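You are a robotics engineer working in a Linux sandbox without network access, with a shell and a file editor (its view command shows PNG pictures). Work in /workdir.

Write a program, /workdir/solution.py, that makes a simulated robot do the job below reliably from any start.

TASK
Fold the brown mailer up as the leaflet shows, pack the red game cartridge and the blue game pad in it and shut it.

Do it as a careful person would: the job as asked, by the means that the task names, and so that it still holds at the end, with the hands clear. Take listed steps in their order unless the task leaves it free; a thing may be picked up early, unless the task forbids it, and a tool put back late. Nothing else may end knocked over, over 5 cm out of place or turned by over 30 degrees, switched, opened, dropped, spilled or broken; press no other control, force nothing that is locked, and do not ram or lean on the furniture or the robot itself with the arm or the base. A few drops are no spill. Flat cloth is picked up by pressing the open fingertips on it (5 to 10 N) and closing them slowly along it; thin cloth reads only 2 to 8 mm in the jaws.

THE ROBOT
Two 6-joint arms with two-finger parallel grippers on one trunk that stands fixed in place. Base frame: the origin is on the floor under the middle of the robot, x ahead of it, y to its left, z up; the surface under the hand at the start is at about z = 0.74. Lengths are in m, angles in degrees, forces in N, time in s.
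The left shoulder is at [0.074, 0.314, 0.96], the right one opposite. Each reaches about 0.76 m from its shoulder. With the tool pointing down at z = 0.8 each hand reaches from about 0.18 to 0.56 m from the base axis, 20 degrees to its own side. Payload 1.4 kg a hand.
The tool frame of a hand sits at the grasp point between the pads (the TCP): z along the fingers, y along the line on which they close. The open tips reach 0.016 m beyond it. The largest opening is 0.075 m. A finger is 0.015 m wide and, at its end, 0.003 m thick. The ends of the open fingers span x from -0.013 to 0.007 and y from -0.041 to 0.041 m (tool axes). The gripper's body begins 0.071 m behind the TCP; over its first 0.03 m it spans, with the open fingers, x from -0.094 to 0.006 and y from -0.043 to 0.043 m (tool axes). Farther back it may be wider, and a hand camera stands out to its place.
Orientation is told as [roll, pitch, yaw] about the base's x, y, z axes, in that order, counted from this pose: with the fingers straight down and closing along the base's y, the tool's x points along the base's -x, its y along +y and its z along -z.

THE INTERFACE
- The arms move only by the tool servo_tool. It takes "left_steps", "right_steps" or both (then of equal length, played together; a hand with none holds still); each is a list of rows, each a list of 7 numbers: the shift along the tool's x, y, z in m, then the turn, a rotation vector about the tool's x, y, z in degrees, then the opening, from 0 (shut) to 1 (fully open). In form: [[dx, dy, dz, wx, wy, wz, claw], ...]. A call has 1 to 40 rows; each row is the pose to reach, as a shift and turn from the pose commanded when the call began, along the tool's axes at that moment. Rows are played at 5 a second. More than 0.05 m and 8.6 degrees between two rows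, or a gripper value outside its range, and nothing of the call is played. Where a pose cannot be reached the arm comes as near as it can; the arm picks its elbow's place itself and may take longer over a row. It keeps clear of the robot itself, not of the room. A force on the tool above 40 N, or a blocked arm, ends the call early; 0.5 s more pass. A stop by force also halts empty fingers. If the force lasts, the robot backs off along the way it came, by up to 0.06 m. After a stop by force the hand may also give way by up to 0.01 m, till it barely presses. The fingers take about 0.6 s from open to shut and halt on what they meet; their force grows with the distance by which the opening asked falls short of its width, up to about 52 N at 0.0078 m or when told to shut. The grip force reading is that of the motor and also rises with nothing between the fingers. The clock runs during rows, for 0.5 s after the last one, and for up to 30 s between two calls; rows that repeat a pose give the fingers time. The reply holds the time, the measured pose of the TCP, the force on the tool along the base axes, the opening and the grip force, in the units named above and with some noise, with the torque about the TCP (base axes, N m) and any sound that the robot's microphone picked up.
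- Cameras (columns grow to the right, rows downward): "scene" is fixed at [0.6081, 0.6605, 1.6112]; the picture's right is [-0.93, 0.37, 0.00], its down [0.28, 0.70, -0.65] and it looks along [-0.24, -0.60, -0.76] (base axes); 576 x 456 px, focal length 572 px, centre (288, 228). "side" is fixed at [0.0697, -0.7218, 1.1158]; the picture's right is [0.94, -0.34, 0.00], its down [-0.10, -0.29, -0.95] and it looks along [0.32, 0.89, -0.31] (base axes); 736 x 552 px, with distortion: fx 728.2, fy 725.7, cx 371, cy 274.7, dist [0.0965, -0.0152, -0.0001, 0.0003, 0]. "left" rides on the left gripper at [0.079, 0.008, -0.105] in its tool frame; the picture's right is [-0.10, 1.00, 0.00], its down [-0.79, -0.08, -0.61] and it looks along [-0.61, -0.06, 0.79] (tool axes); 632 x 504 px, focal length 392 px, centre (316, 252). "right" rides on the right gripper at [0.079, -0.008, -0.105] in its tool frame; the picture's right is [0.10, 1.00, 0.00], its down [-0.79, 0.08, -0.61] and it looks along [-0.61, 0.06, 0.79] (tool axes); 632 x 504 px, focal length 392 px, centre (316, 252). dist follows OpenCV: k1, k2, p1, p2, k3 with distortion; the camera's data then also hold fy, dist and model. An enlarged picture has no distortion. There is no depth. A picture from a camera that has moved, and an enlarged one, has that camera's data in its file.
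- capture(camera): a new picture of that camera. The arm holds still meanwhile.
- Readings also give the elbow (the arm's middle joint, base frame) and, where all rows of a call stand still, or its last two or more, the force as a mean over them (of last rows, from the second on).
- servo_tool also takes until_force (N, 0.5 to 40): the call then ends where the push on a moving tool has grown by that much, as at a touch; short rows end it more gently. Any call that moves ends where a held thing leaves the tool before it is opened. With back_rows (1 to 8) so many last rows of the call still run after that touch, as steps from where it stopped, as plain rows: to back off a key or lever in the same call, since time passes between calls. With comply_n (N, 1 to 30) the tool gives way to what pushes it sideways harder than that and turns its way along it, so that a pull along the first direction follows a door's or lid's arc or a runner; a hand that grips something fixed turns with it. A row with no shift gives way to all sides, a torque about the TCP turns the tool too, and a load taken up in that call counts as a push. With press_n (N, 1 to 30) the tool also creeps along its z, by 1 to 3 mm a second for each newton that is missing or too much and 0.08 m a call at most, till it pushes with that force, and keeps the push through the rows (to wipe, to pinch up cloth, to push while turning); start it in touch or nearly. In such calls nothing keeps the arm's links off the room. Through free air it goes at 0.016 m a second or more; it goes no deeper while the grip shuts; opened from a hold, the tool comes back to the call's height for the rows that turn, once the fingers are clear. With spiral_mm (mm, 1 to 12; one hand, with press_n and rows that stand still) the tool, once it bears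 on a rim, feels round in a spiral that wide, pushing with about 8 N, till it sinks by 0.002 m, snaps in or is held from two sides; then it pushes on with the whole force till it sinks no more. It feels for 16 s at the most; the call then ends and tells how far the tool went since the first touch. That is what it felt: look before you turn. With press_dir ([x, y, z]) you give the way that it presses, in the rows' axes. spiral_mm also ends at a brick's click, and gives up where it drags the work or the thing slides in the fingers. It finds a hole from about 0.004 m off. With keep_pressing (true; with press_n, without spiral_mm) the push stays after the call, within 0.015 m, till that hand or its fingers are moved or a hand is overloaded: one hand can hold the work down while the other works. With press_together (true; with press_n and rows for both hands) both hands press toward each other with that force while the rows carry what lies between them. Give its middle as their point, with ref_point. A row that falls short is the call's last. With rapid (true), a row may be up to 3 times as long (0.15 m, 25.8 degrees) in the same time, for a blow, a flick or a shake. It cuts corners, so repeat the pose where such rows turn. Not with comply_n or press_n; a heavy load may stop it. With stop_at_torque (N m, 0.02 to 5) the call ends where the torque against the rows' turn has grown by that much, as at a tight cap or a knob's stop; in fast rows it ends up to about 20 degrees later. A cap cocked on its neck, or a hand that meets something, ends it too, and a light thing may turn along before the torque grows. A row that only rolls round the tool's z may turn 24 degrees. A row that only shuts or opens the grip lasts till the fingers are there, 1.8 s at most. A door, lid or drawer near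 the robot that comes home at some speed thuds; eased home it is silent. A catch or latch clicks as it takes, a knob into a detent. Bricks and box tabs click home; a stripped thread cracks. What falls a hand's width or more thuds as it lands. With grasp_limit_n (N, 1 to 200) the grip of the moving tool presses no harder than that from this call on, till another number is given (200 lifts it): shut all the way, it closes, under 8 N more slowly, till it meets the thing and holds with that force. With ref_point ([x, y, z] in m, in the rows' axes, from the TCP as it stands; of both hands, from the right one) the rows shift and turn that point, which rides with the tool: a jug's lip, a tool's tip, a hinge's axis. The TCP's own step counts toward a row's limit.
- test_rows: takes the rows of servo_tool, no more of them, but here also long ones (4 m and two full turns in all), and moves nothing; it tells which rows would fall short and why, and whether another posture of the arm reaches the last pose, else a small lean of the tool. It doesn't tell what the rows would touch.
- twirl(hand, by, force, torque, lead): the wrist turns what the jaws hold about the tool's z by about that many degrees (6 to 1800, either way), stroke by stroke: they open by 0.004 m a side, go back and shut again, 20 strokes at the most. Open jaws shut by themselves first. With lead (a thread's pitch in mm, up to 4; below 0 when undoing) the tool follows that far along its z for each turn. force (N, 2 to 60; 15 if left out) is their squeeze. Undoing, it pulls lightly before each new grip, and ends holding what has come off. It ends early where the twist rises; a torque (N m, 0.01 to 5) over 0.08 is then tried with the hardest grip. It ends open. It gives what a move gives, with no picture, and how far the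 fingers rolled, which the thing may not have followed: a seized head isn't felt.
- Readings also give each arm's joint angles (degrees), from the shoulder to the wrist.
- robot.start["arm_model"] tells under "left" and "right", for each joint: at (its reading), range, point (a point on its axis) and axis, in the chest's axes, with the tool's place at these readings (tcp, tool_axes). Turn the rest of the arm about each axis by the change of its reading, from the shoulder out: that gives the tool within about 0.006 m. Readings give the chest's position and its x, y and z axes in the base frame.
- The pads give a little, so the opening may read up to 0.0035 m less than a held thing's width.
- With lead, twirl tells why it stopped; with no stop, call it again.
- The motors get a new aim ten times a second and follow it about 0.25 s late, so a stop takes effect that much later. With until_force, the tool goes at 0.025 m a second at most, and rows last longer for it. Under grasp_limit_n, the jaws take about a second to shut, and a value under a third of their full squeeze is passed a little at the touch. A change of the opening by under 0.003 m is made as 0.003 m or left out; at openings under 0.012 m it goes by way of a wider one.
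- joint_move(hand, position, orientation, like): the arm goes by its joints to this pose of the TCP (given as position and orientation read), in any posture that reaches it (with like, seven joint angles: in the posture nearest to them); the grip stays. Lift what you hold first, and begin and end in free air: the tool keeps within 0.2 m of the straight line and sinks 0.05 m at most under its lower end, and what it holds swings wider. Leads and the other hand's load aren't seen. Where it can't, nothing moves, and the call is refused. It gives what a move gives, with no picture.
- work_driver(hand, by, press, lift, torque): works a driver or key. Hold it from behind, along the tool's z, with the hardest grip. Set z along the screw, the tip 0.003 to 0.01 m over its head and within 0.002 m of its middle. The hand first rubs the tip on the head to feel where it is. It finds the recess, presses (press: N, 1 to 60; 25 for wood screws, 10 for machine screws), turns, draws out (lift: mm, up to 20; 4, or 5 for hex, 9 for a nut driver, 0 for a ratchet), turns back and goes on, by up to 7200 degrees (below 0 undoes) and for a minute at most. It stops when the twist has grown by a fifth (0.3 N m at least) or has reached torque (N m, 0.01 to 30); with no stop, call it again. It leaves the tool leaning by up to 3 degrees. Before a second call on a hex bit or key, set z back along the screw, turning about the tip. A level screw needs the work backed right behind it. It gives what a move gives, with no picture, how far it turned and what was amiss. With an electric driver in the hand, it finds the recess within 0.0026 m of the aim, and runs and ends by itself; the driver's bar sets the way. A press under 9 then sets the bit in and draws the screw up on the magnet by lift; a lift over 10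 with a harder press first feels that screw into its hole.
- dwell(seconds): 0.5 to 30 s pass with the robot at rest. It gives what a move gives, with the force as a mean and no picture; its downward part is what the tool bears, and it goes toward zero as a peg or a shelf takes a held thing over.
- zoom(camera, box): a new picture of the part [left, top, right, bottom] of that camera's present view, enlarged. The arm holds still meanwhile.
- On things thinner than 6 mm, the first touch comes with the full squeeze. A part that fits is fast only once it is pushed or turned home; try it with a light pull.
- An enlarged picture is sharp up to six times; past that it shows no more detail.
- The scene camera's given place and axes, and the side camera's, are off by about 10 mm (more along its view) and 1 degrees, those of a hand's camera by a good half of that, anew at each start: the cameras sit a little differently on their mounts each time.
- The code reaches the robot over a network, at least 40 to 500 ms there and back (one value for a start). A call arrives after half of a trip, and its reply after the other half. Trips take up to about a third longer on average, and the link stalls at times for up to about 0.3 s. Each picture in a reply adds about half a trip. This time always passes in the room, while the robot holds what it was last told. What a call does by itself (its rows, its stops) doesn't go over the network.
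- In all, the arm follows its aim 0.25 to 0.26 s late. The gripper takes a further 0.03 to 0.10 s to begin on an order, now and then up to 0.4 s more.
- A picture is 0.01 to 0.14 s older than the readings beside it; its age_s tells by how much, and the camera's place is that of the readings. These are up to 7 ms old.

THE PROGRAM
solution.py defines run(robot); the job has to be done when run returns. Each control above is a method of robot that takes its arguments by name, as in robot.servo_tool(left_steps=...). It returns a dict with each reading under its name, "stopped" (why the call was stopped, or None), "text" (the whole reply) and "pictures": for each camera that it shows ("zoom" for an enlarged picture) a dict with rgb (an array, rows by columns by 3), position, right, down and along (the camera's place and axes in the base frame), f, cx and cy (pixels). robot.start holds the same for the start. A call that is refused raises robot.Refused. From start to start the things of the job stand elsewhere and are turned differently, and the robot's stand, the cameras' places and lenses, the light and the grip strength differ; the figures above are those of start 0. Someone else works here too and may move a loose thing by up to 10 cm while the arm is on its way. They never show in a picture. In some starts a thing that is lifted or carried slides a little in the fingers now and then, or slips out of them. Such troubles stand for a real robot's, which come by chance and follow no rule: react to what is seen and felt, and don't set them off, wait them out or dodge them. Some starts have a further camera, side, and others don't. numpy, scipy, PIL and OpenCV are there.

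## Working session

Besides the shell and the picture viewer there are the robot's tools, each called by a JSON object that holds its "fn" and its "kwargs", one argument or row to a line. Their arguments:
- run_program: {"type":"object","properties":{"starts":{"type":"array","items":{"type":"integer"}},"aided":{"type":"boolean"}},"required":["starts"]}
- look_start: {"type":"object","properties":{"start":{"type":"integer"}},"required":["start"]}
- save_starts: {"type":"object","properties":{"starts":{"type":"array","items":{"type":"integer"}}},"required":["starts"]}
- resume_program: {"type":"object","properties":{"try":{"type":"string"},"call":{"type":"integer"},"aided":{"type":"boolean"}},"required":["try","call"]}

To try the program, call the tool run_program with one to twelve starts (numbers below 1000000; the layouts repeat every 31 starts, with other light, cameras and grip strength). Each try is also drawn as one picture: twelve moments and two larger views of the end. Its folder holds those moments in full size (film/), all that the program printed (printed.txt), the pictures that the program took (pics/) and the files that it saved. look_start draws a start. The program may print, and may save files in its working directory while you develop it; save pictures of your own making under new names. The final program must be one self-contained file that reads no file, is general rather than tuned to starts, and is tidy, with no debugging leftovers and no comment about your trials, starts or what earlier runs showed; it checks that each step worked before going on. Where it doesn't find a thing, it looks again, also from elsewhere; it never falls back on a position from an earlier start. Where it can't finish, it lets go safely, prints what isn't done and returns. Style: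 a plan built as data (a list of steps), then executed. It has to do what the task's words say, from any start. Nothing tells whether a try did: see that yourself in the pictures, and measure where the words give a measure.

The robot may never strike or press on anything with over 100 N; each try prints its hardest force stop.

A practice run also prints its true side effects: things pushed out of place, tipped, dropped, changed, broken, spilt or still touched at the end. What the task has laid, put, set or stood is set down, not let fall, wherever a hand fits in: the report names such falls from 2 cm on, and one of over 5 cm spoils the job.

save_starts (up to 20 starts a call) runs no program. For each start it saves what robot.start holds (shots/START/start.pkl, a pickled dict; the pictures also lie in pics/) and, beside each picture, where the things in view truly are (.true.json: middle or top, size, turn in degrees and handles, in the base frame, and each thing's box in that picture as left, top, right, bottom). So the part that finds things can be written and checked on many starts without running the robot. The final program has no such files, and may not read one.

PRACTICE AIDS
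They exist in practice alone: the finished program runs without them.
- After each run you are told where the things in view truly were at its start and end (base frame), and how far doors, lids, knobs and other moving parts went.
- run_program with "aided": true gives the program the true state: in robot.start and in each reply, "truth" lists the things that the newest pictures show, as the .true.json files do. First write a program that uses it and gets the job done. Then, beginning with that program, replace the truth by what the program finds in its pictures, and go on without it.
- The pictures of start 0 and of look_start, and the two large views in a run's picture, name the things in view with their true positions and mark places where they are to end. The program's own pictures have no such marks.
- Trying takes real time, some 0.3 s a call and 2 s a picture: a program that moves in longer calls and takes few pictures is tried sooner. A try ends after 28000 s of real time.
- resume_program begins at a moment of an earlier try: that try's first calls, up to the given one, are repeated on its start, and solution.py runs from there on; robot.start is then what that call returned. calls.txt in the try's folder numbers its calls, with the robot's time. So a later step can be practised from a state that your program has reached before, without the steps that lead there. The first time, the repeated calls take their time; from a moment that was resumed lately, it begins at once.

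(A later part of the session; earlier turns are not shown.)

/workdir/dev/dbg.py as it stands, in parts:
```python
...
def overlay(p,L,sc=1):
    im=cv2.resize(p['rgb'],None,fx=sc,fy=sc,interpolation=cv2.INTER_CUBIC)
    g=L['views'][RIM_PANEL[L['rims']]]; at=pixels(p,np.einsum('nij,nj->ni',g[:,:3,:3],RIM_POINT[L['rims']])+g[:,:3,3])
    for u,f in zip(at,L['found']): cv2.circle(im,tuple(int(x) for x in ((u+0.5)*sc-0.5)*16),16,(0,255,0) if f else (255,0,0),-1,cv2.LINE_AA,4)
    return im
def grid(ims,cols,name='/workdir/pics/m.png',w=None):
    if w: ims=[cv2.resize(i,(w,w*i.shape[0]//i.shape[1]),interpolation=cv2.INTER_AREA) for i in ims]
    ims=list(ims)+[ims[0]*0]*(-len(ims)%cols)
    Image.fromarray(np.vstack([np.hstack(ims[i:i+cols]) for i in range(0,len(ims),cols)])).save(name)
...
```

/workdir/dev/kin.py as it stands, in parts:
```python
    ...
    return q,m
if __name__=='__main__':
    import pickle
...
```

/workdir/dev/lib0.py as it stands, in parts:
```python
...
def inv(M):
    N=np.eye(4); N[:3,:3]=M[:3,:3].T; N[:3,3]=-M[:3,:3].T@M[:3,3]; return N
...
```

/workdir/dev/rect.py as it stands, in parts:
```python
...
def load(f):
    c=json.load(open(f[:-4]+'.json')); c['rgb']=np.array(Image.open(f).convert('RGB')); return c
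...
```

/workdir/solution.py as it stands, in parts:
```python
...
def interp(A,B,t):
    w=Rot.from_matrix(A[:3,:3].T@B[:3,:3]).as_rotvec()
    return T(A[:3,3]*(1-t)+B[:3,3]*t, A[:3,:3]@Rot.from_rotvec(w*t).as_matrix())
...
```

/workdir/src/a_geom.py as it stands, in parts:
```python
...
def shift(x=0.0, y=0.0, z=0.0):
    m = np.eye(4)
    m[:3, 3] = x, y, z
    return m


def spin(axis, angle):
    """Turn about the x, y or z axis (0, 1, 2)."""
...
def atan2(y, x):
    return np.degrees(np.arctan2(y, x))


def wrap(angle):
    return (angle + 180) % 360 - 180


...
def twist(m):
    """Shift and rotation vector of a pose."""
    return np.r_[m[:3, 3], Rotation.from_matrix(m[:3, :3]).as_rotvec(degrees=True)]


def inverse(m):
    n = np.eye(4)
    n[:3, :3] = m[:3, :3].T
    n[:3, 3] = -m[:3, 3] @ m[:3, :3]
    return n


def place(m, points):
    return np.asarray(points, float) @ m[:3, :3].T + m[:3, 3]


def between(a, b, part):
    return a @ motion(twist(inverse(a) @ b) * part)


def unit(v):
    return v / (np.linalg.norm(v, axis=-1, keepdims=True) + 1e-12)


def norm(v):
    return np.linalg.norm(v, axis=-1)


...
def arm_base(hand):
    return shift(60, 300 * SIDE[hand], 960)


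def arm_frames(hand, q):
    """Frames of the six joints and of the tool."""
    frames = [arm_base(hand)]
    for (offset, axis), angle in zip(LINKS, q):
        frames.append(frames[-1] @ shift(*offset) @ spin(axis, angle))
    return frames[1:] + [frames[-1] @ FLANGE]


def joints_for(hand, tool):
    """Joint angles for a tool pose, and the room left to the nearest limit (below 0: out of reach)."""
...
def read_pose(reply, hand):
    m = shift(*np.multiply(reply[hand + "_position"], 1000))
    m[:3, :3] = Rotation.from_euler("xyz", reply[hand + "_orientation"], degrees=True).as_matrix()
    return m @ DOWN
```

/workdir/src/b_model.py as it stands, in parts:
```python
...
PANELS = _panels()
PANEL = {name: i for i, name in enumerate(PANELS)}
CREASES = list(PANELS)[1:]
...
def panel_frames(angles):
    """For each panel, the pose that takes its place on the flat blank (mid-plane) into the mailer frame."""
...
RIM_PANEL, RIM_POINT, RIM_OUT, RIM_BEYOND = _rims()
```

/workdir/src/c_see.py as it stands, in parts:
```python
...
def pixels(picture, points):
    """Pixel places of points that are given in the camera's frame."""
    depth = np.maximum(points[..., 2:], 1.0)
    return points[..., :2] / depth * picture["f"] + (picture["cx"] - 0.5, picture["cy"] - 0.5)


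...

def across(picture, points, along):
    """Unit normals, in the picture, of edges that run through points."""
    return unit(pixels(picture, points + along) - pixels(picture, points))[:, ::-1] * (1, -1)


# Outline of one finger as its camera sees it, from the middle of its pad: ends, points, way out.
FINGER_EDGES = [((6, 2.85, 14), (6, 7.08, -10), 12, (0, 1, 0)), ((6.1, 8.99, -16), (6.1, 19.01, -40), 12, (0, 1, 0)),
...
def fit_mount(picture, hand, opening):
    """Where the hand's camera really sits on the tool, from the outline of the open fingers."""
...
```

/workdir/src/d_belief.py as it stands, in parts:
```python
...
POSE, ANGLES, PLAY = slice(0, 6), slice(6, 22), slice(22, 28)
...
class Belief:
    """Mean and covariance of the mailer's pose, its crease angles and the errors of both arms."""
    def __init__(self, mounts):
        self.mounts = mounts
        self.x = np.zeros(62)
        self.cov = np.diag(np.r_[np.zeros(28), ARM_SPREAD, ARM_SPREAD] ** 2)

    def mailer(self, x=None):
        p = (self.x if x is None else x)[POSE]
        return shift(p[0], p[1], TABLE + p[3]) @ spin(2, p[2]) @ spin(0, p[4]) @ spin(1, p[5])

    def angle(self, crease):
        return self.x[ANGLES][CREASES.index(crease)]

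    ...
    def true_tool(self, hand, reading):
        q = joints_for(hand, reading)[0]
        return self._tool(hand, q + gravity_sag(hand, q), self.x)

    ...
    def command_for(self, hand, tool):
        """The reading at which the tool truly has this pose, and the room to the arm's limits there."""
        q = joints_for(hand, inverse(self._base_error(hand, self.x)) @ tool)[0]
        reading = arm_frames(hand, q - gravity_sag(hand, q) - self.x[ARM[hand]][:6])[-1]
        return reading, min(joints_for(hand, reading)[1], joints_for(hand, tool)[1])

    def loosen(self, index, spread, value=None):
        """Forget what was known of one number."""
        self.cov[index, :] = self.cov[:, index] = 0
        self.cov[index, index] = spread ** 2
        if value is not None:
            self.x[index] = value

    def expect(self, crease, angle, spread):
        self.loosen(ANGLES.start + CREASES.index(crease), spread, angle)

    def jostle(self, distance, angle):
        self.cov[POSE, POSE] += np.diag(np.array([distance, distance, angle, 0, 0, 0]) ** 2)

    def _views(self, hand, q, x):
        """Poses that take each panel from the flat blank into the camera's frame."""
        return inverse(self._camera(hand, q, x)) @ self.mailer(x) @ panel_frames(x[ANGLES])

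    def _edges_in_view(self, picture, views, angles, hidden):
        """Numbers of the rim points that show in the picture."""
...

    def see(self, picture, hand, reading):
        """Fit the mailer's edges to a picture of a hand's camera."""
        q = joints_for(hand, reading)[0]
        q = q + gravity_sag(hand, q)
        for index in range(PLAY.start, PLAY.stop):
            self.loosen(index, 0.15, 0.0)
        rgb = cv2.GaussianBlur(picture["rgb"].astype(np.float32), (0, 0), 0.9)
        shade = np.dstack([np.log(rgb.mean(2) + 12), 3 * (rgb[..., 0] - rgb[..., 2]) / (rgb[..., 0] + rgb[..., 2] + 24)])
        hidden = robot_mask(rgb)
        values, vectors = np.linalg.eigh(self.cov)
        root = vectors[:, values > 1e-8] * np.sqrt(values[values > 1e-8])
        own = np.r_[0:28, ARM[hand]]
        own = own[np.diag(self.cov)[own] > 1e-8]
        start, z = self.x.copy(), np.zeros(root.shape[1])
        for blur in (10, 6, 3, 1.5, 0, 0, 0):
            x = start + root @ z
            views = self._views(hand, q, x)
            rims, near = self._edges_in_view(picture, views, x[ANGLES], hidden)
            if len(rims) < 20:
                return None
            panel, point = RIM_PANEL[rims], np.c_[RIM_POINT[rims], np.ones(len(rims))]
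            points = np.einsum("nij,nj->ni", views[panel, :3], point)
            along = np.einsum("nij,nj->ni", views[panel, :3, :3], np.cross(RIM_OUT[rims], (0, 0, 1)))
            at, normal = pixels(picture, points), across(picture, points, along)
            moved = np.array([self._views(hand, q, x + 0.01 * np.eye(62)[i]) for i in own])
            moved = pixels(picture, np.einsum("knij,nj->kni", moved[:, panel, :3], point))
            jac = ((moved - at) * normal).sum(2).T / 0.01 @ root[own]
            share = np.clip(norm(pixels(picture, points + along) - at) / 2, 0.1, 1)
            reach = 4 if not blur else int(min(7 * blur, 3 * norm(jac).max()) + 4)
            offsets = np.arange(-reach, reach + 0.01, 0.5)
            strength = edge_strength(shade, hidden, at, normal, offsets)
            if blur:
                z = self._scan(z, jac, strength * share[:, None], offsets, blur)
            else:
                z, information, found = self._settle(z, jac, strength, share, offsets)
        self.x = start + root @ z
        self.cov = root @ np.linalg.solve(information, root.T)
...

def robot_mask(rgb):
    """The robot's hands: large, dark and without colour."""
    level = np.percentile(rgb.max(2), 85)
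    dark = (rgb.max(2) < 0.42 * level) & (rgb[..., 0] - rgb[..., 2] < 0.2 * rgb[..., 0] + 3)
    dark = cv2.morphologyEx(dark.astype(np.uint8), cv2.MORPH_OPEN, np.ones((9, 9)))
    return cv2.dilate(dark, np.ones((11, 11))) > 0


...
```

View /workdir/pics/m.png

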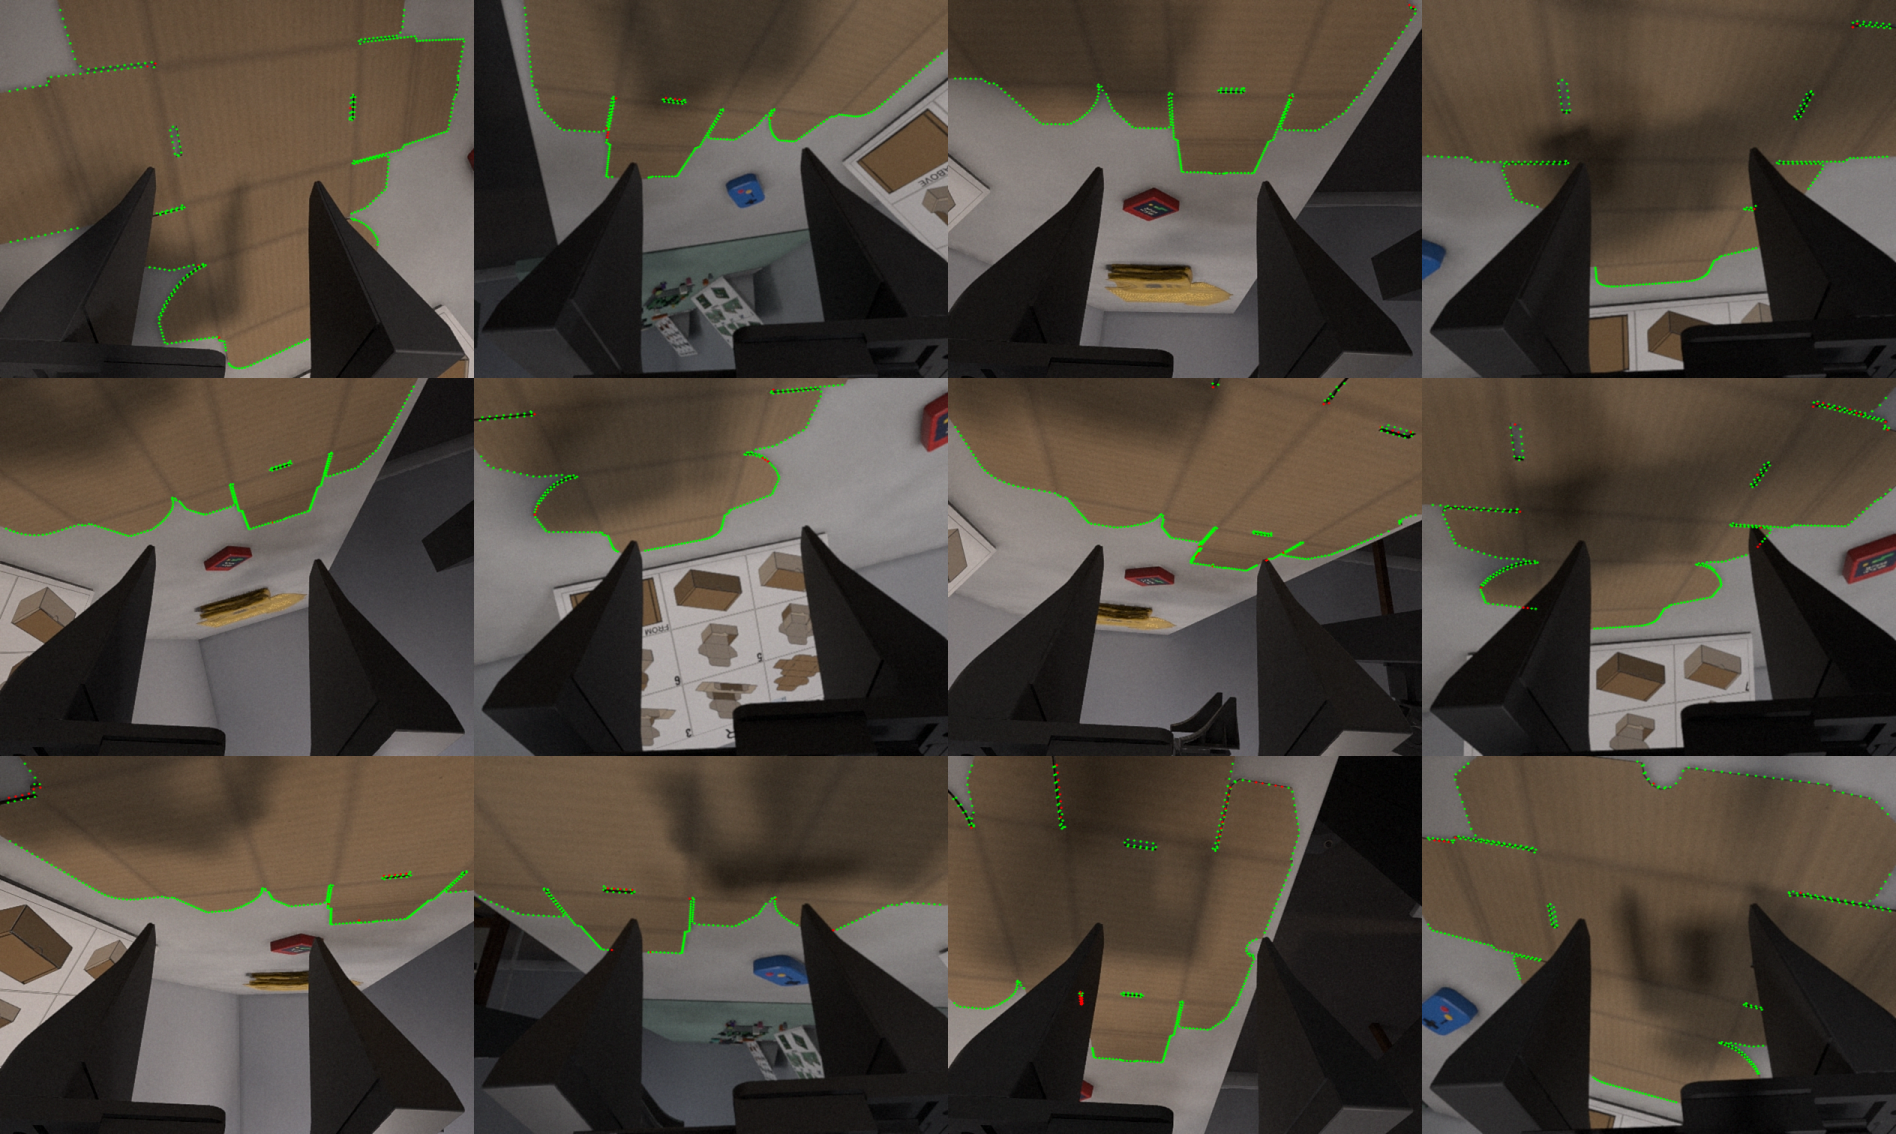

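```bash
cd /workdir
cd src && cat > e_hands.py <<'E'
from d_belief import *

# ---------------------------------------------------------------- moving the hands

OPEN = 75.0
TIP = 16.0
# A finger in slices: place along the tool's z, how far it reaches along -x, and its thickness.
FINGER = [(14.5, -6, 3), (8, -12, 4), (0, -20, 5.5), (-10, -29, 7), (-22, -40, 12), (-36, -62, 17), (-50, -97, 22)]


class Trouble(Exception):
    """A step cannot be done."""


def _hand_balls():
    finger = [(x, t / 2, z, t / 2) for z, far, t in FINGER
              for x in np.linspace(6 - t / 2, far + t / 2, 2 + int(-far / 16))]
    body = [(x, y, -74, 13) for x in np.linspace(-86, -6, 5) for y in (-31, 0, 31)]
    body += [(-46, 0, z, 31) for z in (-112, -140, -166)]
    body += [(x, 0, -125, 12) for x in (0, 25, 50)] + [(85, 0, -120, 20)]
    return np.array(finger), np.array(body, float)


FINGER_BALLS, BODY_BALLS = _hand_balls()


def robot_balls(hand, tool, opening):
    """Balls (x, y, z, radius) that stand for a hand and its arm."""
    finger = FINGER_BALLS + (0, opening / 2, 0, 0)
    balls = np.vstack([finger, finger * (1, -1, 1, 1), BODY_BALLS])
    balls[:, :3] = place(tool, balls[:, :3])
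    frames = arm_frames(hand, joints_for(hand, tool)[0])
    elbow, wrist = place(frames[2], (0, 0, 60)), frames[3][:3, 3]
    arm = [(*spot, 36) for spot in np.linspace(elbow, wrist, 6)] + [(*place(frames[4], (0, 0, z)), 34) for z in (0, 30)]
    return np.vstack([balls, arm])


def _panel_sides():
    sides = np.tile([0, 0, 1e3], (len(PANELS), 16, 1))
    for i, (*_, outline) in enumerate(PANELS.values()):
        hull = cv2.convexHull(np.float32(outline))[:, 0]
        out = unit(np.roll(hull, -1, 0) - hull)[:, ::-1] * (1, -1)
        sides[i, :len(hull)] = np.c_[out, (out * hull).sum(1)]
    return sides


PANEL_SIDES = _panel_sides()


def panel_gaps(balls, panels):
    """Least distance of balls from each of the panels, which are given by their poses."""
    local = np.einsum("pji,pnj->pni", panels[:, :3, :3], balls[None, :, :3] - panels[:, None, :3, 3])
    beside = (np.einsum("pni,pki->pnk", local[..., :2], PANEL_SIDES[..., :2]) - PANEL_SIDES[:, None, :, 2]).max(2)
    return (np.hypot(np.maximum(beside, 0), local[..., 2]) - balls[:, 3] - CARD / 2).min(1)


def ball_gap(a, b):
    return (norm(a[:, None, :3] - b[None, :, :3]) - a[:, None, 3] - b[None, :, 3]).min()


class Hands:
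    """Moves the hands to true poses: the errors that the belief knows of are taken out of each command."""

    def __init__(self, robot, belief):
        self.robot, self.belief, self.reply = robot, belief, robot.start
        self.sent = {hand: read_pose(self.reply, hand) for hand in HANDS}
        self.grip = {hand: min(self.opening(hand), OPEN) for hand in HANDS}

    def opening(self, hand):
        return self.reply[hand + "_opening"] * 1000

    def reading(self, hand):
        return read_pose(self.reply, hand)

    def pose(self, hand):
        return self.belief.true_tool(hand, self.reading(hand))

    def aim(self, hand):
        return self.belief.true_tool(hand, self.sent[hand])

    def balls(self, hand):
        return robot_balls(hand, self.pose(hand), self.opening(hand))

    def room(self, hand, pose):
        return self.belief.command_for(hand, pose)[1]

    def _rows(self, hand, stops, pace):
        """Commands in short steps through stops, each a pose or a pose and an opening."""
        rows, last, grip = [], self.sent[hand], self.grip[hand]
        for stop in stops:
            pose, opening = stop if isinstance(stop, tuple) else (stop, grip)
            command, room = self.belief.command_for(hand, pose)
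            if room < 0:
                raise Trouble(f"the {hand} hand cannot reach {np.round(pose[:3, 3])}")
            way = twist(inverse(last) @ command)
            count = int(max(norm(way[:3]) / pace, norm(way[3:]) / min(7.5, pace / 2), abs(opening - grip) / (2.5 * pace))) + 1
            rows += [(between(last, command, k / count), grip + (opening - grip) * k / count) for k in range(1, count + 1)]
            last, grip = command, opening
        return rows

    def move(self, paths, pace=12.0, rest=1, **options):
        """Play paths for one hand or both; pace is in mm a row. Tells whether they ran to their end."""
        rows = {hand: self._rows(hand, stops, pace) for hand, stops in paths.items()}
        count = max(map(len, rows.values())) + rest
        rows = {hand: (r + r[-1:] * count)[:count] for hand, r in rows.items()}
        for first in range(0, count, 40):
            steps = {hand + "_steps": [[*(twist(inverse(self.sent[hand]) @ command) / (1e3, 1e3, 1e3, 1, 1, 1)).tolist(),
                                        float(np.clip(grip / OPEN, 0, 1))] for command, grip in r[first:first + 40]]
                     for hand, r in rows.items()}
            self.reply = self.robot.servo_tool(**steps, **options)
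            for hand, r in rows.items():
                self.sent[hand], self.grip[hand] = r[first:first + 40][-1]
            if self.reply["stopped"]:
                print("stopped:", self.reply["stopped"])
                for hand in rows:
                    self.sent[hand] = self.reading(hand)
                return False
        return True

    def go(self, hand, *stops, **options):
        return self.move({hand: stops}, **options)

    def set_grip(self, hand, opening, **options):
        return self.go(hand, (self.aim(hand), opening), **{"pace": 30, "rest": 3, **options})

    def settle(self, hand, pose, within=1.0, tries=3, most=25.0):
        """Lead the command past the pose until the soft arm has really got there."""
        for _ in range(tries):
            now, aim = self.pose(hand), self.aim(hand)
            if norm(pose[:3, 3] - now[:3, 3]) < within and norm(twist(inverse(now) @ pose)[3:]) < within:
                return
            lead = aim[:3, 3] - now[:3, 3]
            aim[:3, :3] = pose[:3, :3] @ now[:3, :3].T @ aim[:3, :3]
            aim[:3, 3] = pose[:3, 3] + lead * min(1, most / (norm(lead) + 1e-6))
            self.go(hand, aim)

    def snap(self, camera):
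        return self.robot.capture(camera=camera)["pictures"][camera]
E
cat > f_job.py <<'E'
from e_hands import *

# ---------------------------------------------------------------- the job

ALONG_PANEL = np.array([[0, 0, -1, 0], [1, 0, 0, 0], [0, -1, 0, 0], [0, 0, 0, 1.0]])


def upright(spot, yaw=0.0, lean=0.0, toward=0.0):
    """Tool with its tips at a spot, fingers down, its body leaning toward a compass direction."""
    return shift(*spot) @ spin(2, toward) @ spin(1, lean) @ spin(2, yaw - toward) @ DOWN @ shift(z=-TIP)


def beside(crease, x, z, slope, camera, pitch=0.0, opening=0.0):
    """Tool with its outer fingertip at (x, z) of a crease's frame and its fingers rising from there at a slope.

    The camera is on the +y or -y side of that frame, and pitch leans the hand toward the camera."""
    return (crease @ shift(x, 0, z) @ spin(1, -slope) @ ALONG_PANEL @ spin(2, 90 - 90 * camera)
            @ spin(1, -pitch) @ shift(0, -camera * opening / 2, -TIP))


def polar(radius, angle, outside=0.0):
    """A point of a panel that is folded by an angle, or that far outside of it, in the crease's frame."""
    return radius * cos(angle) + outside * sin(angle), radius * sin(angle) - outside * cos(angle)


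class Job:
    def __init__(self, robot):
        self.robot = robot
        start = robot.start
        self.belief = Belief({hand: fit_mount(start["pictures"][hand], hand, start[hand + "_opening"] * 1000)[0]
                              for hand in HANDS})
        self.hands = Hands(robot, self.belief)

    # ------------------------------------------------------------ places

    def panels(self, **changed):
        angles = [changed.get(crease, self.belief.angle(crease)) for crease in CREASES]
        return self.belief.mailer() @ panel_frames(angles)

    def crease(self, name, along=0.0, **changed):
        """Frame on a crease: x out along the unfolded panel, z to the inside; along is a place on the flat blank."""
        parent, (x, y), axis, _ = PANELS[name]
        origin = (along, y) if axis[0] else (x, along)
        return self.panels(**changed)[PANEL[parent]] @ shift(*origin) @ spin(2, atan2(axis[0], -axis[1]))

    def spot(self, x, y, z=0.0):
        return place(self.belief.mailer(), (x, y, z))

    def heading(self):
        return self.belief.x[2]

    @staticmethod
    def near_side(crease):
        """Which side of a crease's frame is toward the robot."""
        return -np.sign(crease[0, 1])

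    def gap(self, hand, pose, opening, other=None, panels=None):
        """How far a hand at this pose keeps from the table, the mailer and the other arm."""
        balls = robot_balls(hand, pose, opening)
        other = self.hands.balls(OTHER[hand]) if other is None else other
        return min((balls[:, 2] - balls[:, 3]).min() - TABLE, ball_gap(balls, other) - 10,
                   panel_gaps(balls, self.panels() if panels is None else panels).min())

    # ------------------------------------------------------------ travelling

    def travel(self, hand, goal, opening=None):
        """Through free air to a pose, by the shortest of several ways that keeps clear."""
        start = self.hands.aim(hand)
        opening = self.hands.grip[hand] if opening is None else opening
        other, panels = self.hands.balls(OTHER[hand]), self.panels()
        ends = [self.gap(hand, start, self.hands.opening(hand), other, panels), self.gap(hand, goal, opening, other, panels)]
        ways = []
        for back, up, out in ((0, 0, 0), (40, 0, 0), (20, 40, 0), (60, 60, 0), (40, 120, 0), (60, 40, 100), (60, 120, 140), (40, 200, 0)):
            via = [shift(0, out * SIDE[hand], up) @ pose @ shift(z=-back) for pose in (start, goal)]
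            corners = [start, start @ shift(z=-back), *via, goal @ shift(z=-back), goal]
            path = [pose for a, b in zip(corners, corners[1:]) for pose in self._leg(hand, a, b)] or [goal]
            if min(self.hands.room(hand, pose) for pose in path) < 0.5:
                continue
            grips = np.interp(np.arange(1, len(path) + 1) / len(path), (0.2, 0.8), (self.hands.grip[hand], opening))
            spare = min(self.gap(hand, pose, grip, other, panels)
                        - min(20, *(gap + 0.25 * norm(pose[:3, 3] - end[:3, 3]) for gap, end in zip(ends, (start, goal))))
                        for pose, grip in zip(path, grips))
            ways.append((spare, list(zip(path, grips))))
            if spare > -2:
                break
        spare, path = max(ways, key=lambda way: way[0], default=(-99, None))
        if spare < -12:
            raise Trouble(f"no free way for the {hand} hand")
        self.hands.go(hand, *path, pace=35)

    @staticmethod
    def _leg(hand, a, b):
        """Poses from a to b: the tips on a straight line, the hand turning as its joints would."""
        (qa, _), (qb, _) = joints_for(hand, a), joints_for(hand, b)
        count = int(np.ceil(max(norm(b[:3, 3] - a[:3, 3]) / 25, norm(twist(inverse(a) @ b)[3:]) / 6) - 1e-3))
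        poses = []
        for part in np.arange(1, count + 1) / max(count, 1):
            pose = arm_frames(hand, qa + (qb - qa) * part)[-1]
            pose[:3, 3] = a[:3, 3] + (b[:3, 3] - a[:3, 3]) * part
            poses.append(pose)
        return poses[:-1] + [b] * (count > 0)

    def stand_by(self, hand):
        self.travel(hand, upright((300, 330 * SIDE[hand], TABLE + 170)))

    def glance(self, hand):
        return self.belief.see(self.hands.snap(hand), hand, self.hands.reading(hand))
E
cat > /workdir/dev/mk.py <<'E'
#!/usr/bin/env python3
"""mk.py [extra dev files]: src/*.py + extras -> solution.py"""
import sys,glob,re,py_compile
parts=sorted(glob.glob('/workdir/src/[a-y]_*.py'))+(['/workdir/dev/'+f for f in sys.argv[1:]] if sys.argv[1:] else glob.glob('/workdir/src/z_*.py'))
out='\n\n'.join(re.sub(r'^from ([a-z]_\w+|xp) import \*\n+','',open(f).read(),flags=re.M) for f in parts)
open('/workdir/solution.py','w').write(out); py_compile.compile('/workdir/solution.py',doraise=True); print(len(out.splitlines()),'lines')
E
chmod +x /workdir/dev/mk.py
cat > /workdir/dev/x0.py <<'E'
import os
def run(robot):
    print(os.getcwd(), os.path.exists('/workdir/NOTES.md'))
    try: print(os.listdir('/workdir/runs'))
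    except Exception as e: print(e)
    print(robot.start['truth'][0])
E
cd /workdir; dev/mk.py x0.py; python3 - <<'E'
import pickle,json
for s in range(31):
    d=json.load(open(f'/workdir/shots/{s}/pics/000_scene.true.json')); d=d if isinstance(d,list) else d['things']
    g={t['name']:t for t in d}
    print(s,*[(g[n]['centre'][:2],g[n]['yaw']) if n in g else None for n in ('brown mailer','red game cartridge','blue game pad')])
E
```

```text
710 lines
0 ([0.307, 0.098], -77.0) ([0.547, 0.276], -61.0) ([0.434, -0.257], 16.0)
1 ([0.4, 0.013], -31.0) ([0.45, 0.408], -113.0) ([0.408, -0.226], 160.0)
2 ([0.486, -0.116], -89.0) ([0.497, 0.155], 41.0) ([0.574, -0.389], -35.0)
3 ([0.354, 0.161], 25.0) ([0.491, 0.365], 108.0) ([0.388, -0.234], -28.0)
4 ([0.467, 0.05], 113.0) ([0.541, 0.358], 136.0) ([0.509, -0.253], 129.0)
5 ([0.294, -0.028], -103.0) ([0.41, 0.248], -61.0) ([0.48, -0.279], -91.0)
6 ([0.382, -0.158], -97.0) ([0.489, 0.054], 25.0) ([0.473, -0.368], -60.0)
7 ([0.48, -0.096], 96.0) ([0.491, 0.301], -23.0) ([0.412, -0.279], -128.0)
8 ([0.386, -0.126], -73.0) ([0.391, 0.191], 139.0) ([0.445, -0.384], 74.0)
9 ([0.484, 0.06], -160.0) ([0.34, 0.315], 34.0) ([0.467, -0.308], -4.0)
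10 ([0.366, 0.061], -113.0) ([0.536, 0.424], -152.0) ([0.47, -0.206], -80.0)
11 ([0.517, -0.023], 129.0) ([0.653, 0.237], -9.0) ([0.764, -0.232], -73.0)
12 ([0.408, -0.032], -56.0) ([0.471, 0.296], -180.0) ([0.378, -0.27], 61.0)
13 ([0.485, 0.096], -84.0) ([0.525, 0.375], -49.0) ([0.413, -0.267], 118.0)
14 ([0.462, -0.084], 61.0) ([0.561, 0.222], 108.0) ([0.631, -0.135], -43.0)
15 ([0.458, 0.041], -47.0) ([0.392, 0.278], -147.0) ([0.337, -0.155], 176.0)
16 ([0.404, 0.109], 165.0) ([0.362, 0.393], 32.0) ([0.325, -0.186], 12.0)
17 ([0.48, 0.122], 126.0) ([0.401, 0.415], 176.0) ([0.527, -0.273], 3.0)
18 ([0.394, 0.001], -91.0) ([0.526, 0.338], 53.0) ([0.473, -0.292], 65.0)
19 ([0.414, -0.121], 15.0) ([0.396, 0.212], -127.0) ([0.356, -0.405], 168.0)
20 ([0.368, 0.044], 68.0) ([0.555, 0.196], -163.0) ([0.42, -0.369], -49.0)
21 ([0.489, -0.01], 168.0) ([0.323, 0.312], 149.0) ([0.477, -0.34], -41.0)
22 ([0.398, 0.05], -93.0) ([0.503, 0.331], -53.0) ([0.554, -0.202], 39.0)
23 ([0.445, -0.007], -127.0) ([0.418, 0.291], 144.0) ([0.37, -0.237], -84.0)
24 ([0.494, -0.056], 158.0) ([0.493, 0.166], -5.0) ([0.48, -0.432], -122.0)
25 ([0.378, -0.053], -82.0) ([0.439, 0.27], 57.0) ([0.488, -0.339], 93.0)
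26 ([0.461, 0.108], -109.0) ([0.409, 0.37], -131.0) ([0.581, -0.12], -34.0)
27 ([0.454, 0.01], -149.0) ([0.415, 0.307], 154.0) ([0.461, -0.25], -5.0)
28 ([0.452, -0.108], -103.0) ([0.474, 0.197], -114.0) ([0.557, -0.334], 75.0)
29 ([0.303, -0.084], -71.0) ([0.361, 0.136], -60.0) ([0.432, -0.29], 118.0)
30 ([0.418, -0.069], 102.0) ([0.566, 0.174], -162.0) ([0.538, -0.351], 17.0)
```

{"fn": "run_program", "kwargs": {
  "starts": [3],
  "aided": true
}}

```text
start 3: the program ran to its end; ended at 0 s after 0 calls; force stops 0; side effects: none; picture: runs/012_start3/film.png
truly, at the start (base frame, m): brown mailer middle [0.354, 0.161, 0.741], turned 25.0 degrees; red game cartridge middle [0.491, 0.365, 0.748], turned 108.0 degrees; brown mailer inside top [0.352, 0.164, 0.743], turned 25.0 degrees; blue game pad middle [0.388, -0.234, 0.748], turned -28.0 degrees; brown mailer left front ear middle [0.294, 0.049, 0.741], turned to -0.0 degrees (shut 90.0, open 0.0); brown mailer left inner wall middle [0.194, 0.086, 0.741], turned to -0.0 degrees (shut 90.0, open 0.0); brown mailer left wall top middle [0.223, 0.1, 0.741], turned to -0.0 degrees (shut 90.0, open 0.0); brown mailer left outer wall middle [0.252, 0.113, 0.741], turned to -0.0 degrees (shut 90.0, open 0.0); brown mailer front wall middle [0.387, 0.09, 0.741], turned to 0.0 degrees (shut 90.0, open 0.0); brown mailer back wall middle [0.321, 0.231, 0.741], turned to -0.0 degrees (shut 90.0, open 0.0); brown mailer lid middle [0.289, 0.301, 0.741], turned to -0.0 degrees (shut 90.0, open 0.0); brown mailer left lid wing middle [0.205, 0.262, 0.741], turned to 0.0 degrees (shut 90.0, open 0.0); brown mailer left back ear middle [0.23, 0.187, 0.741], turned to 0.0 degrees (shut 90.0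, open 0.0); brown mailer right lid wing middle [0.374, 0.34, 0.741], turned to 0.0 degrees (shut 90.0, open 0.0); brown mailer right back ear middle [0.414, 0.273, 0.741], turned to 0.0 degrees (shut 90.0, open 0.0); brown mailer tuck flap middle [0.259, 0.367, 0.741], turned to -0.0 degrees (shut 90.0, open 0.0)
truly, at the end (base frame, m): brown mailer middle [0.354, 0.161, 0.741], turned 25.0 degrees; red game cartridge middle [0.491, 0.365, 0.748], turned 108.0 degrees; brown mailer inside top [0.352, 0.164, 0.743], turned 25.0 degrees; blue game pad middle [0.388, -0.234, 0.748], turned -28.0 degrees; brown mailer left front ear middle [0.294, 0.049, 0.741], turned to -0.0 degrees (shut 90.0, open 0.0); brown mailer left inner wall middle [0.194, 0.086, 0.741], turned to -0.0 degrees (shut 90.0, open 0.0); brown mailer left wall top middle [0.223, 0.1, 0.741], turned to -0.0 degrees (shut 90.0, open 0.0); brown mailer left outer wall middle [0.252, 0.113, 0.741], turned to -0.0 degrees (shut 90.0, open 0.0); brown mailer front wall middle [0.387, 0.09, 0.741], turned to 0.0 degrees (shut 90.0, open 0.0); brown mailer back wall middle [0.321, 0.231, 0.741], turned to -0.0 degrees (shut 90.0, open 0.0); brown mailer lid middle [0.289, 0.301, 0.741], turned to -0.0 degrees (shut 90.0, open 0.0); brown mailer left lid wing middle [0.205, 0.262, 0.741], turned to 0.0 degrees (shut 90.0, open 0.0); brown mailer left back ear middle [0.23, 0.187, 0.741], turned to 0.0 degrees (shut 90.0, open 0.0); brown mailer right lid wing middle [0.374, 0.34, 0.741], turned to 0.0 degrees (shut 90.0, open 0.0); brown mailer right back ear middle [0.414, 0.273, 0.741], turned to 0.0 degrees (shut 90.0, open 0.0); brown mailer tuck flap middle [0.259, 0.367, 0.741], turned to -0.0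 degrees (shut 90.0, open 0.0)
truly, parts that move: brown mailer left front ear turns from 90 (shut) to 0 (open) degrees: -0 at the start, -0 to -0 on the way, -0 at the end; brown mailer left inner wall turns from 90 (shut) to 0 (open) degrees: -0 at the start, -0 to -0 on the way, -0 at the end; brown mailer left wall top turns from 90 (shut) to 0 (open) degrees: -0 at the start, -0 to -0 on the way, -0 at the end; brown mailer left outer wall turns from 90 (shut) to 0 (open) degrees: -0 at the start, -0 to -0 on the way, -0 at the end; brown mailer front wall turns from 90 (shut) to 0 (open) degrees: 0 at the start, 0 to 0 on the way, 0 at the end; brown mailer back wall turns from 90 (shut) to 0 (open) degrees: -0 at the start, -0 to -0 on the way, -0 at the end; brown mailer lid turns from 90 (shut) to 0 (open) degrees: -0 at the start, -0 to -0 on the way, -0 at the end; brown mailer left lid wing turns from 90 (shut) to 0 (open) degrees: 0 at the start, 0 to 0 on the way, 0 at the end
/workdir/runs/012_start3 True
['007_start22', '011_start56', '010_start22', '003_start0', '005_start18', '012_start3', '006_start22', '004_start0', '008_start22', '011_start9', '009_start22', '011_start22']
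{'name': 'brown mailer', 'centre': [0.354, 0.161, 0.741], 'size': [0.166, 0.098, 0.003], 'yaw': 25.0, 'tilt': 0, 'foot_top_z': [0.74, 0.743]}
```

```bash
cd /workdir/src && python3 - <<'E'
import re
s=open('d_belief.py').read()
s=s.replace('''    def see(self, picture, hand, reading):
        """Fit the mailer's edges to a picture of a hand's camera."""''','''    def worth(self, picture, camera, hidden, wanted):
        """How well a picture from this camera pose would tell the wanted numbers of the state."""
        views = inverse(camera) @ self.mailer() @ panel_frames(self.x[ANGLES])
        rims = self._edges_in_view(picture, views, self.x[ANGLES], hidden)[0][::3]
        if len(rims) < 20:
            return -np.inf
        if self.nudged is None or (self.nudged[0] != self.x).any():
            self.nudged = self.x.copy(), np.array([self.mailer(x) @ panel_frames(x[ANGLES]) for x in self.x + 0.01 * np.eye(62)[:22]])
        _, _, share, jac = edge_slopes(picture, rims, views, inverse(camera) @ self.nudged[1])
        information = jac.T * (share * np.where(RIM_BEYOND[rims] < 0, 0.02, 0.005)) @ jac
        spread = np.maximum(np.diag(self.cov)[:22], 1e-4)
        spread[wanted] = np.maximum(spread[wanted], 25)
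        return -np.log(np.diag(np.linalg.inv(information + np.diag(1 / spread)))[wanted] + 0.3).mean()

    def see(self, picture, hand, reading, hidden):
        """Fit the mailer's edges to a picture of a hand's camera."""''')
s=s.replace("        hidden = robot_mask(rgb)\n","        hidden = hidden | robot_mask(rgb)\n")
a=s.index("            panel, point = RIM_PANEL[rims], np.c_"); b=s.index("            reach = 4 if not blur")
s=s[:a]+'''            moved = np.array([self._views(hand, q, x + 0.01 * np.eye(62)[i]) for i in own])
            at, normal, share, jac = edge_slopes(picture, rims, views, moved)
            jac = jac @ root[own]
'''+s[b:]
s=s.replace('''def robot_mask(rgb):''','''def edge_slopes(picture, rims, views, moved):
    """Rim points in the picture: place, normal, weight, and how far each nudge of the views shifts them across."""
    panel, point = RIM_PANEL[rims], np.c_[RIM_POINT[rims], np.ones(len(rims))]
    points = np.einsum("nij,nj->ni", views[panel, :3], point)
    at = pixels(picture, points)
    along = pixels(picture, points + np.einsum("nij,nj->ni", views[panel, :3, :3], np.cross(RIM_OUT[rims], (0, 0, 1)))) - at
    normal = unit(along)[:, ::-1] * (1, -1)
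    moved = pixels(picture, np.einsum("knij,nj->kni", moved[:, panel, :3], point))
    return at, normal, np.clip(norm(along) / 2, 0.1, 1), ((moved - at) * normal).sum(2).T / 0.01


def robot_mask(rgb):''')
s=s.replace("        self.mounts = mounts\n","        self.mounts, self.nudged = mounts, None\n")
open('d_belief.py','w').write(s)
s=open('c_see.py').read()
a=s.index("def across("); b=s.index("# Outline of one finger")
s=s[:a]+'''def ball_mask(picture, camera, balls, margin):
    """The part of a picture that is covered by balls."""
    mask = np.zeros(picture["rgb"].shape[:2], np.uint8)
    points = place(inverse(camera), balls[:, :3])
    for point, radius in zip(points, balls[:, 3]):
        if point[2] > 30 and norm(point[:2]) < 1.3 * point[2] + radius:
            cv2.circle(mask, pixels(picture, point).astype(int).tolist(), int((radius + margin) * picture["f"] / point[2]), 1, -1)
    return mask > 0


'''+s[b:]
open('c_see.py','w').write(s)
s=open('f_job.py').read()
a=s.index("    def glance(self")
s=s[:a]+'''    # ------------------------------------------------------------ looking

    def camera(self, hand, pose=None):
        return (self.hands.pose(hand) if pose is None else pose) @ self.belief.mounts[hand]

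    def glance(self, hand):
        """Take a picture from where the hand is and fit the mailer to it."""
        picture = self.hands.snap(hand)
        hidden = ball_mask(picture, self.camera(hand), self.hands.balls(OTHER[hand]), 8)
        return self.belief.see(picture, hand, self.hands.reading(hand), hidden)

    def viewpoints(self, hand, target, distances=(220, 280)):
        """Poses of the tool from which its camera has a target in the free, upper part of its picture."""
        toward_base = atan2(*(arm_base(hand)[:3, 3] - target)[1::-1])
        to_tool = spin(0, -13) @ inverse(self.belief.mounts[hand])
        for distance in distances:
            for rise, count in ((80, 6), (60, 10), (42, 12), (25, 12)):
                for bearing in toward_base + np.arange(count) * 360 / count:
                    for roll in (0, 50, -50):
                        pose = (shift(*target) @ spin(2, bearing) @ spin(1, -rise) @ shift(distance) @ spin(1, -90)
                                @ spin(2, -90 + roll) @ to_tool)
                        if self.hands.room(hand, pose) > 6:
                            yield pose

    def look(self, hand, *creases, unlike=()):
        """Look at the mailer from where its place and the named creases show best."""
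        wanted = [0, 1, 2] * (not creases) + [ANGLES.start + CREASES.index(crease) for crease in creases]
        panels, other = self.panels(), self.hands.balls(OTHER[hand])
        target = np.mean([place(panels[PANEL[name]], (*np.mean(PANELS[name][3], 0), 0)) for name in creases or ["base"]], 0)
        lens, now, best = self.robot.start["pictures"][hand], self.hands.aim(hand), []
        own = ball_mask(lens, self.camera(hand, now), robot_balls(hand, now, OPEN)[:2 * len(FINGER_BALLS) + 15], 5)
        for pose in self.viewpoints(hand, target):
            camera = self.camera(hand, pose)
            if self.gap(hand, pose, OPEN, other, panels) > 25 and all(norm(camera[:3, 3] - spot) > 90 for spot in unlike):
                effort = norm(joints_for(hand, pose)[0] - joints_for(hand, now)[0]) / 500
                best.append((self.belief.worth(lens, camera, own | ball_mask(lens, camera, other, 8), wanted) - effort, pose))
        if not best:
            raise Trouble("no place to look from")
        pose = max(best, key=lambda view: view[0])[1]
        self.travel(hand, pose, OPEN)
        return self.glance(hand)
'''
open('f_job.py','w').write(s)
E
cat > /workdir/dev/xp.py <<'E'
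from f_job import *
import pickle, os, time, json
np.set_printoptions(precision=1, suppress=True, linewidth=200)
TN={'front wall':'front','back wall':'back','tuck flap':'flap','left lid wing':'left wing','right lid wing':'right wing'}
def short(n): return ''.join(w[0].upper() if w in('left','right') else w[:3] for w in n.split())
class Spy:
    def __init__(s,robot,n=0):
        s.r=robot; s.start=robot.start; s.Refused=robot.Refused; s.n=n; s.ang={}; s.things={}; s.note(robot.start)
    def note(s,r):
        s.fresh=set()
        for t in r.get('truth',[]):
            if 'now' in t: k=TN.get(t['name'][13:],t['name'][13:]); s.ang[k]=t['now']; s.fresh.add(k)
            else: s.things[t['name']]=t
        snd=[l for l in r.get('text','').split('\n') if 'sound' in l or 'heard' in l]
        if snd: print('   SOUND',s.n,snd)
    def __getattr__(s,k):
        f=getattr(s.r,k)
        def g(*a,**kw):
            r=f(*a,**kw); s.n+=1; s.note(r); return r
        return g
def dev_job(robot,src=None,call=None):
    spy=Spy(robot,call or 0)
    if src:
        ck=pickle.load(open(f'/workdir/runs/{src}/ck{call}.pkl','rb'))
        spy.start=dict(robot.start); spy.start['pictures']=ck['pictures']
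        j=Job.__new__(Job); j.__dict__.update(ck['job']); j.robot=spy; j.belief=Belief(ck['mounts']); j.belief.x,j.belief.cov=ck['x'],ck['cov']
        j.hands=Hands(spy,j.belief); j.hands.sent,j.hands.grip=ck['sent'],ck['grip']; spy.ang={**ck['ang'],**spy.ang}; spy.things={**ck['things'],**spy.things}
    else: j=Job(spy)
    see=j.belief.see
    def logged(picture,hand,reading,hidden,*a,**kw):
        b=j.belief; x0,c0=b.x.copy(),b.cov.copy(); q=see(picture,hand,reading,hidden,*a,**kw)
        pickle.dump(dict(picture=picture,hand=hand,reading=reading,hidden=np.packbits(hidden),x=x0,cov=c0,mounts=b.mounts,ang=dict(spy.ang),fresh=spy.fresh,things=spy.things,x1=b.x.copy()),open(f'see{spy.n:03d}.pkl','wb'))
        sd=np.sqrt(np.diag(b.cov))
        print(f'  see#{spy.n}',hand,'q',q and round(q,2),'pose',b.x[:3],'d',b.x[:3]-x0[:3],' '.join(f'{short(c)} {x0[6+i]:.0f}>{b.x[6+i]:.1f}~{sd[6+i]:.1f}({spy.ang.get(c)}{"" if c in spy.fresh else "?"})' for i,c in enumerate(CREASES) if c0[6+i,6+i]>4 or abs(b.x[6+i]-spy.ang.get(c,0))>3))
        return q
    j.belief.see=logged
    return j
def ck(j,tag=''):
    j.hands.move({'left':[j.hands.aim('left')]},rest=0)
    s=j.robot
    pickle.dump(dict(job={k:v for k,v in j.__dict__.items() if k not in('robot','belief','hands') and not callable(v)},pictures={h:s.start['pictures'][h] for h in HANDS},mounts=j.belief.mounts,x=j.belief.x,cov=j.belief.cov,sent=j.hands.sent,grip=j.hands.grip,ang=s.ang,things=s.things),open(f'ck{s.n}.pkl','wb'))
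    print(f'== ck {s.n} {tag} t={j.hands.reply["time_s"]}',tr(j))
def tr(j):
    s=j.robot; t=s.things.get('brown mailer')
    return f'{t and t["centre"]} {t and t["yaw"]} {t and t["tilt"]} '+' '.join(f'{short(k)} {v}{"" if k in s.fresh else "?"}' for k,v in s.ang.items() if abs(v)>0.4)
def show(j,h,tag='',K=None,pt=(0,0,TIP)):
    K=j.belief.mailer() if K is None else K; P=inverse(K)@j.hands.pose(h); A=inverse(K)@j.hands.aim(h)
    print(f'  {tag} #{j.robot.n} {h} tip',place(P,pt),'lead',place(A,pt)-place(P,pt),'F',np.array(j.hands.reply[h+'_contact_force'])@K[:3,:3],'op',round(j.hands.opening(h),1),'|',tr(j))
def seed(j):
    t=j.robot.things['brown mailer']
    for i,(v,s) in enumerate(zip([t['centre'][0]*1000,t['centre'][1]*1000,t['yaw']],(3,3,1))): j.belief.loosen(i,s,v)
def sync(j,*names):
    for c in names or CREASES:
        if c in j.robot.fresh: j.belief.expect(c,j.robot.ang[c],0.3)
E
cat > /workdir/dev/x1.py <<'E'
from xp import *
def drag(j,x,y,yaw):
    H=j.hands; B0=j.belief.mailer(); turn=wrap(yaw-j.heading()); p0=j.belief.x[:3].copy()
    loc={h:place(inverse(B0),B0[:3,3]+place(spin(2,-turn/2),(0,85*SIDE[h],0))) for h in HANDS}
    def tool(h,f,z): return upright(place(shift(p0[0]+(x-p0[0])*f,p0[1]+(y-p0[1])*f,TABLE+z)@spin(2,p0[2]+turn*f),loc[h]),0,28,110*SIDE[h])
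    for h in HANDS: j.travel(h,tool(h,0,25),0)
    H.move({h:[tool(h,0,6),tool(h,0,-9)] for h in HANDS},pace=6)
    for h in HANDS: show(j,h,'pressed')
    H.move({h:[tool(h,f,-9) for f in np.linspace(0,1,8)] for h in HANDS},pace=8)
    for h in HANDS: show(j,h,'dragged',shift(x,y,TABLE)@spin(2,yaw))
    print(loc)
    now={h:H.pose(h) for h in HANDS}
    H.move({h:[now[h],shift(z=40)@now[h]] for h in HANDS})
    j.belief.x[:3]=x,y,p0[2]+turn; j.belief.jostle(12,5)
def run(robot):
    j=dev_job(robot); seed(j)
    for h in HANDS: j.stand_by(h)
    for h in HANDS:
        j.look(h); j.look(h,unlike=[j.camera(h)[:3,3]]); j.stand_by(h)
    ck(j,'calibrated')
    drag(j,360,0,0)
    j.stand_by('right'); j.look('left'); ck(j,'dragged')
E
cat > /workdir/dev/ov.py <<'E'
"""ov.py run [calls]: re-fit logged looks and draw overlays"""
from dbg import *
import glob
def refit(f):
    d=pickle.load(open(f,'rb')); b=Belief(d['mounts']); b.x,b.cov=d['x'].copy(),d['cov'].copy()
    hid=np.unpackbits(d['hidden']).reshape(504,632)>0
    q=b.see(d['picture'],d['hand'],d['reading'],hid); return d,b,q
if __name__=='__main__':
    fs=sorted(glob.glob(f'/workdir/runs/{sys.argv[1]}*/see*.pkl')); 
    if sys.argv[2:]: fs=[f for f in fs if str(int(f[-7:-4])) in sys.argv[2:]]
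    ims=[]
    for f in fs:
        d,b,q=refit(f); im=overlay(d['picture'],b.last) if q else d['picture']['rgb'].copy()
        cv2.putText(im,f[-7:-4],(5,20),0,.7,(255,255,0),2); ims.append(im)
        print(f[-7:-4],q and round(q,2),' '.join(f'{c} {d["x"][6+i]:.0f}>{b.x[6+i]:.1f}({d["ang"].get(c)})' for i,c in enumerate(CREASES) if d['cov'][6+i,6+i]>4))
    grid(ims,min(3,len(ims)),w=632 if len(ims)<5 else 520)
E
cd /workdir; dev/mk.py xp.py x1.py
```

```text
844 lines
```

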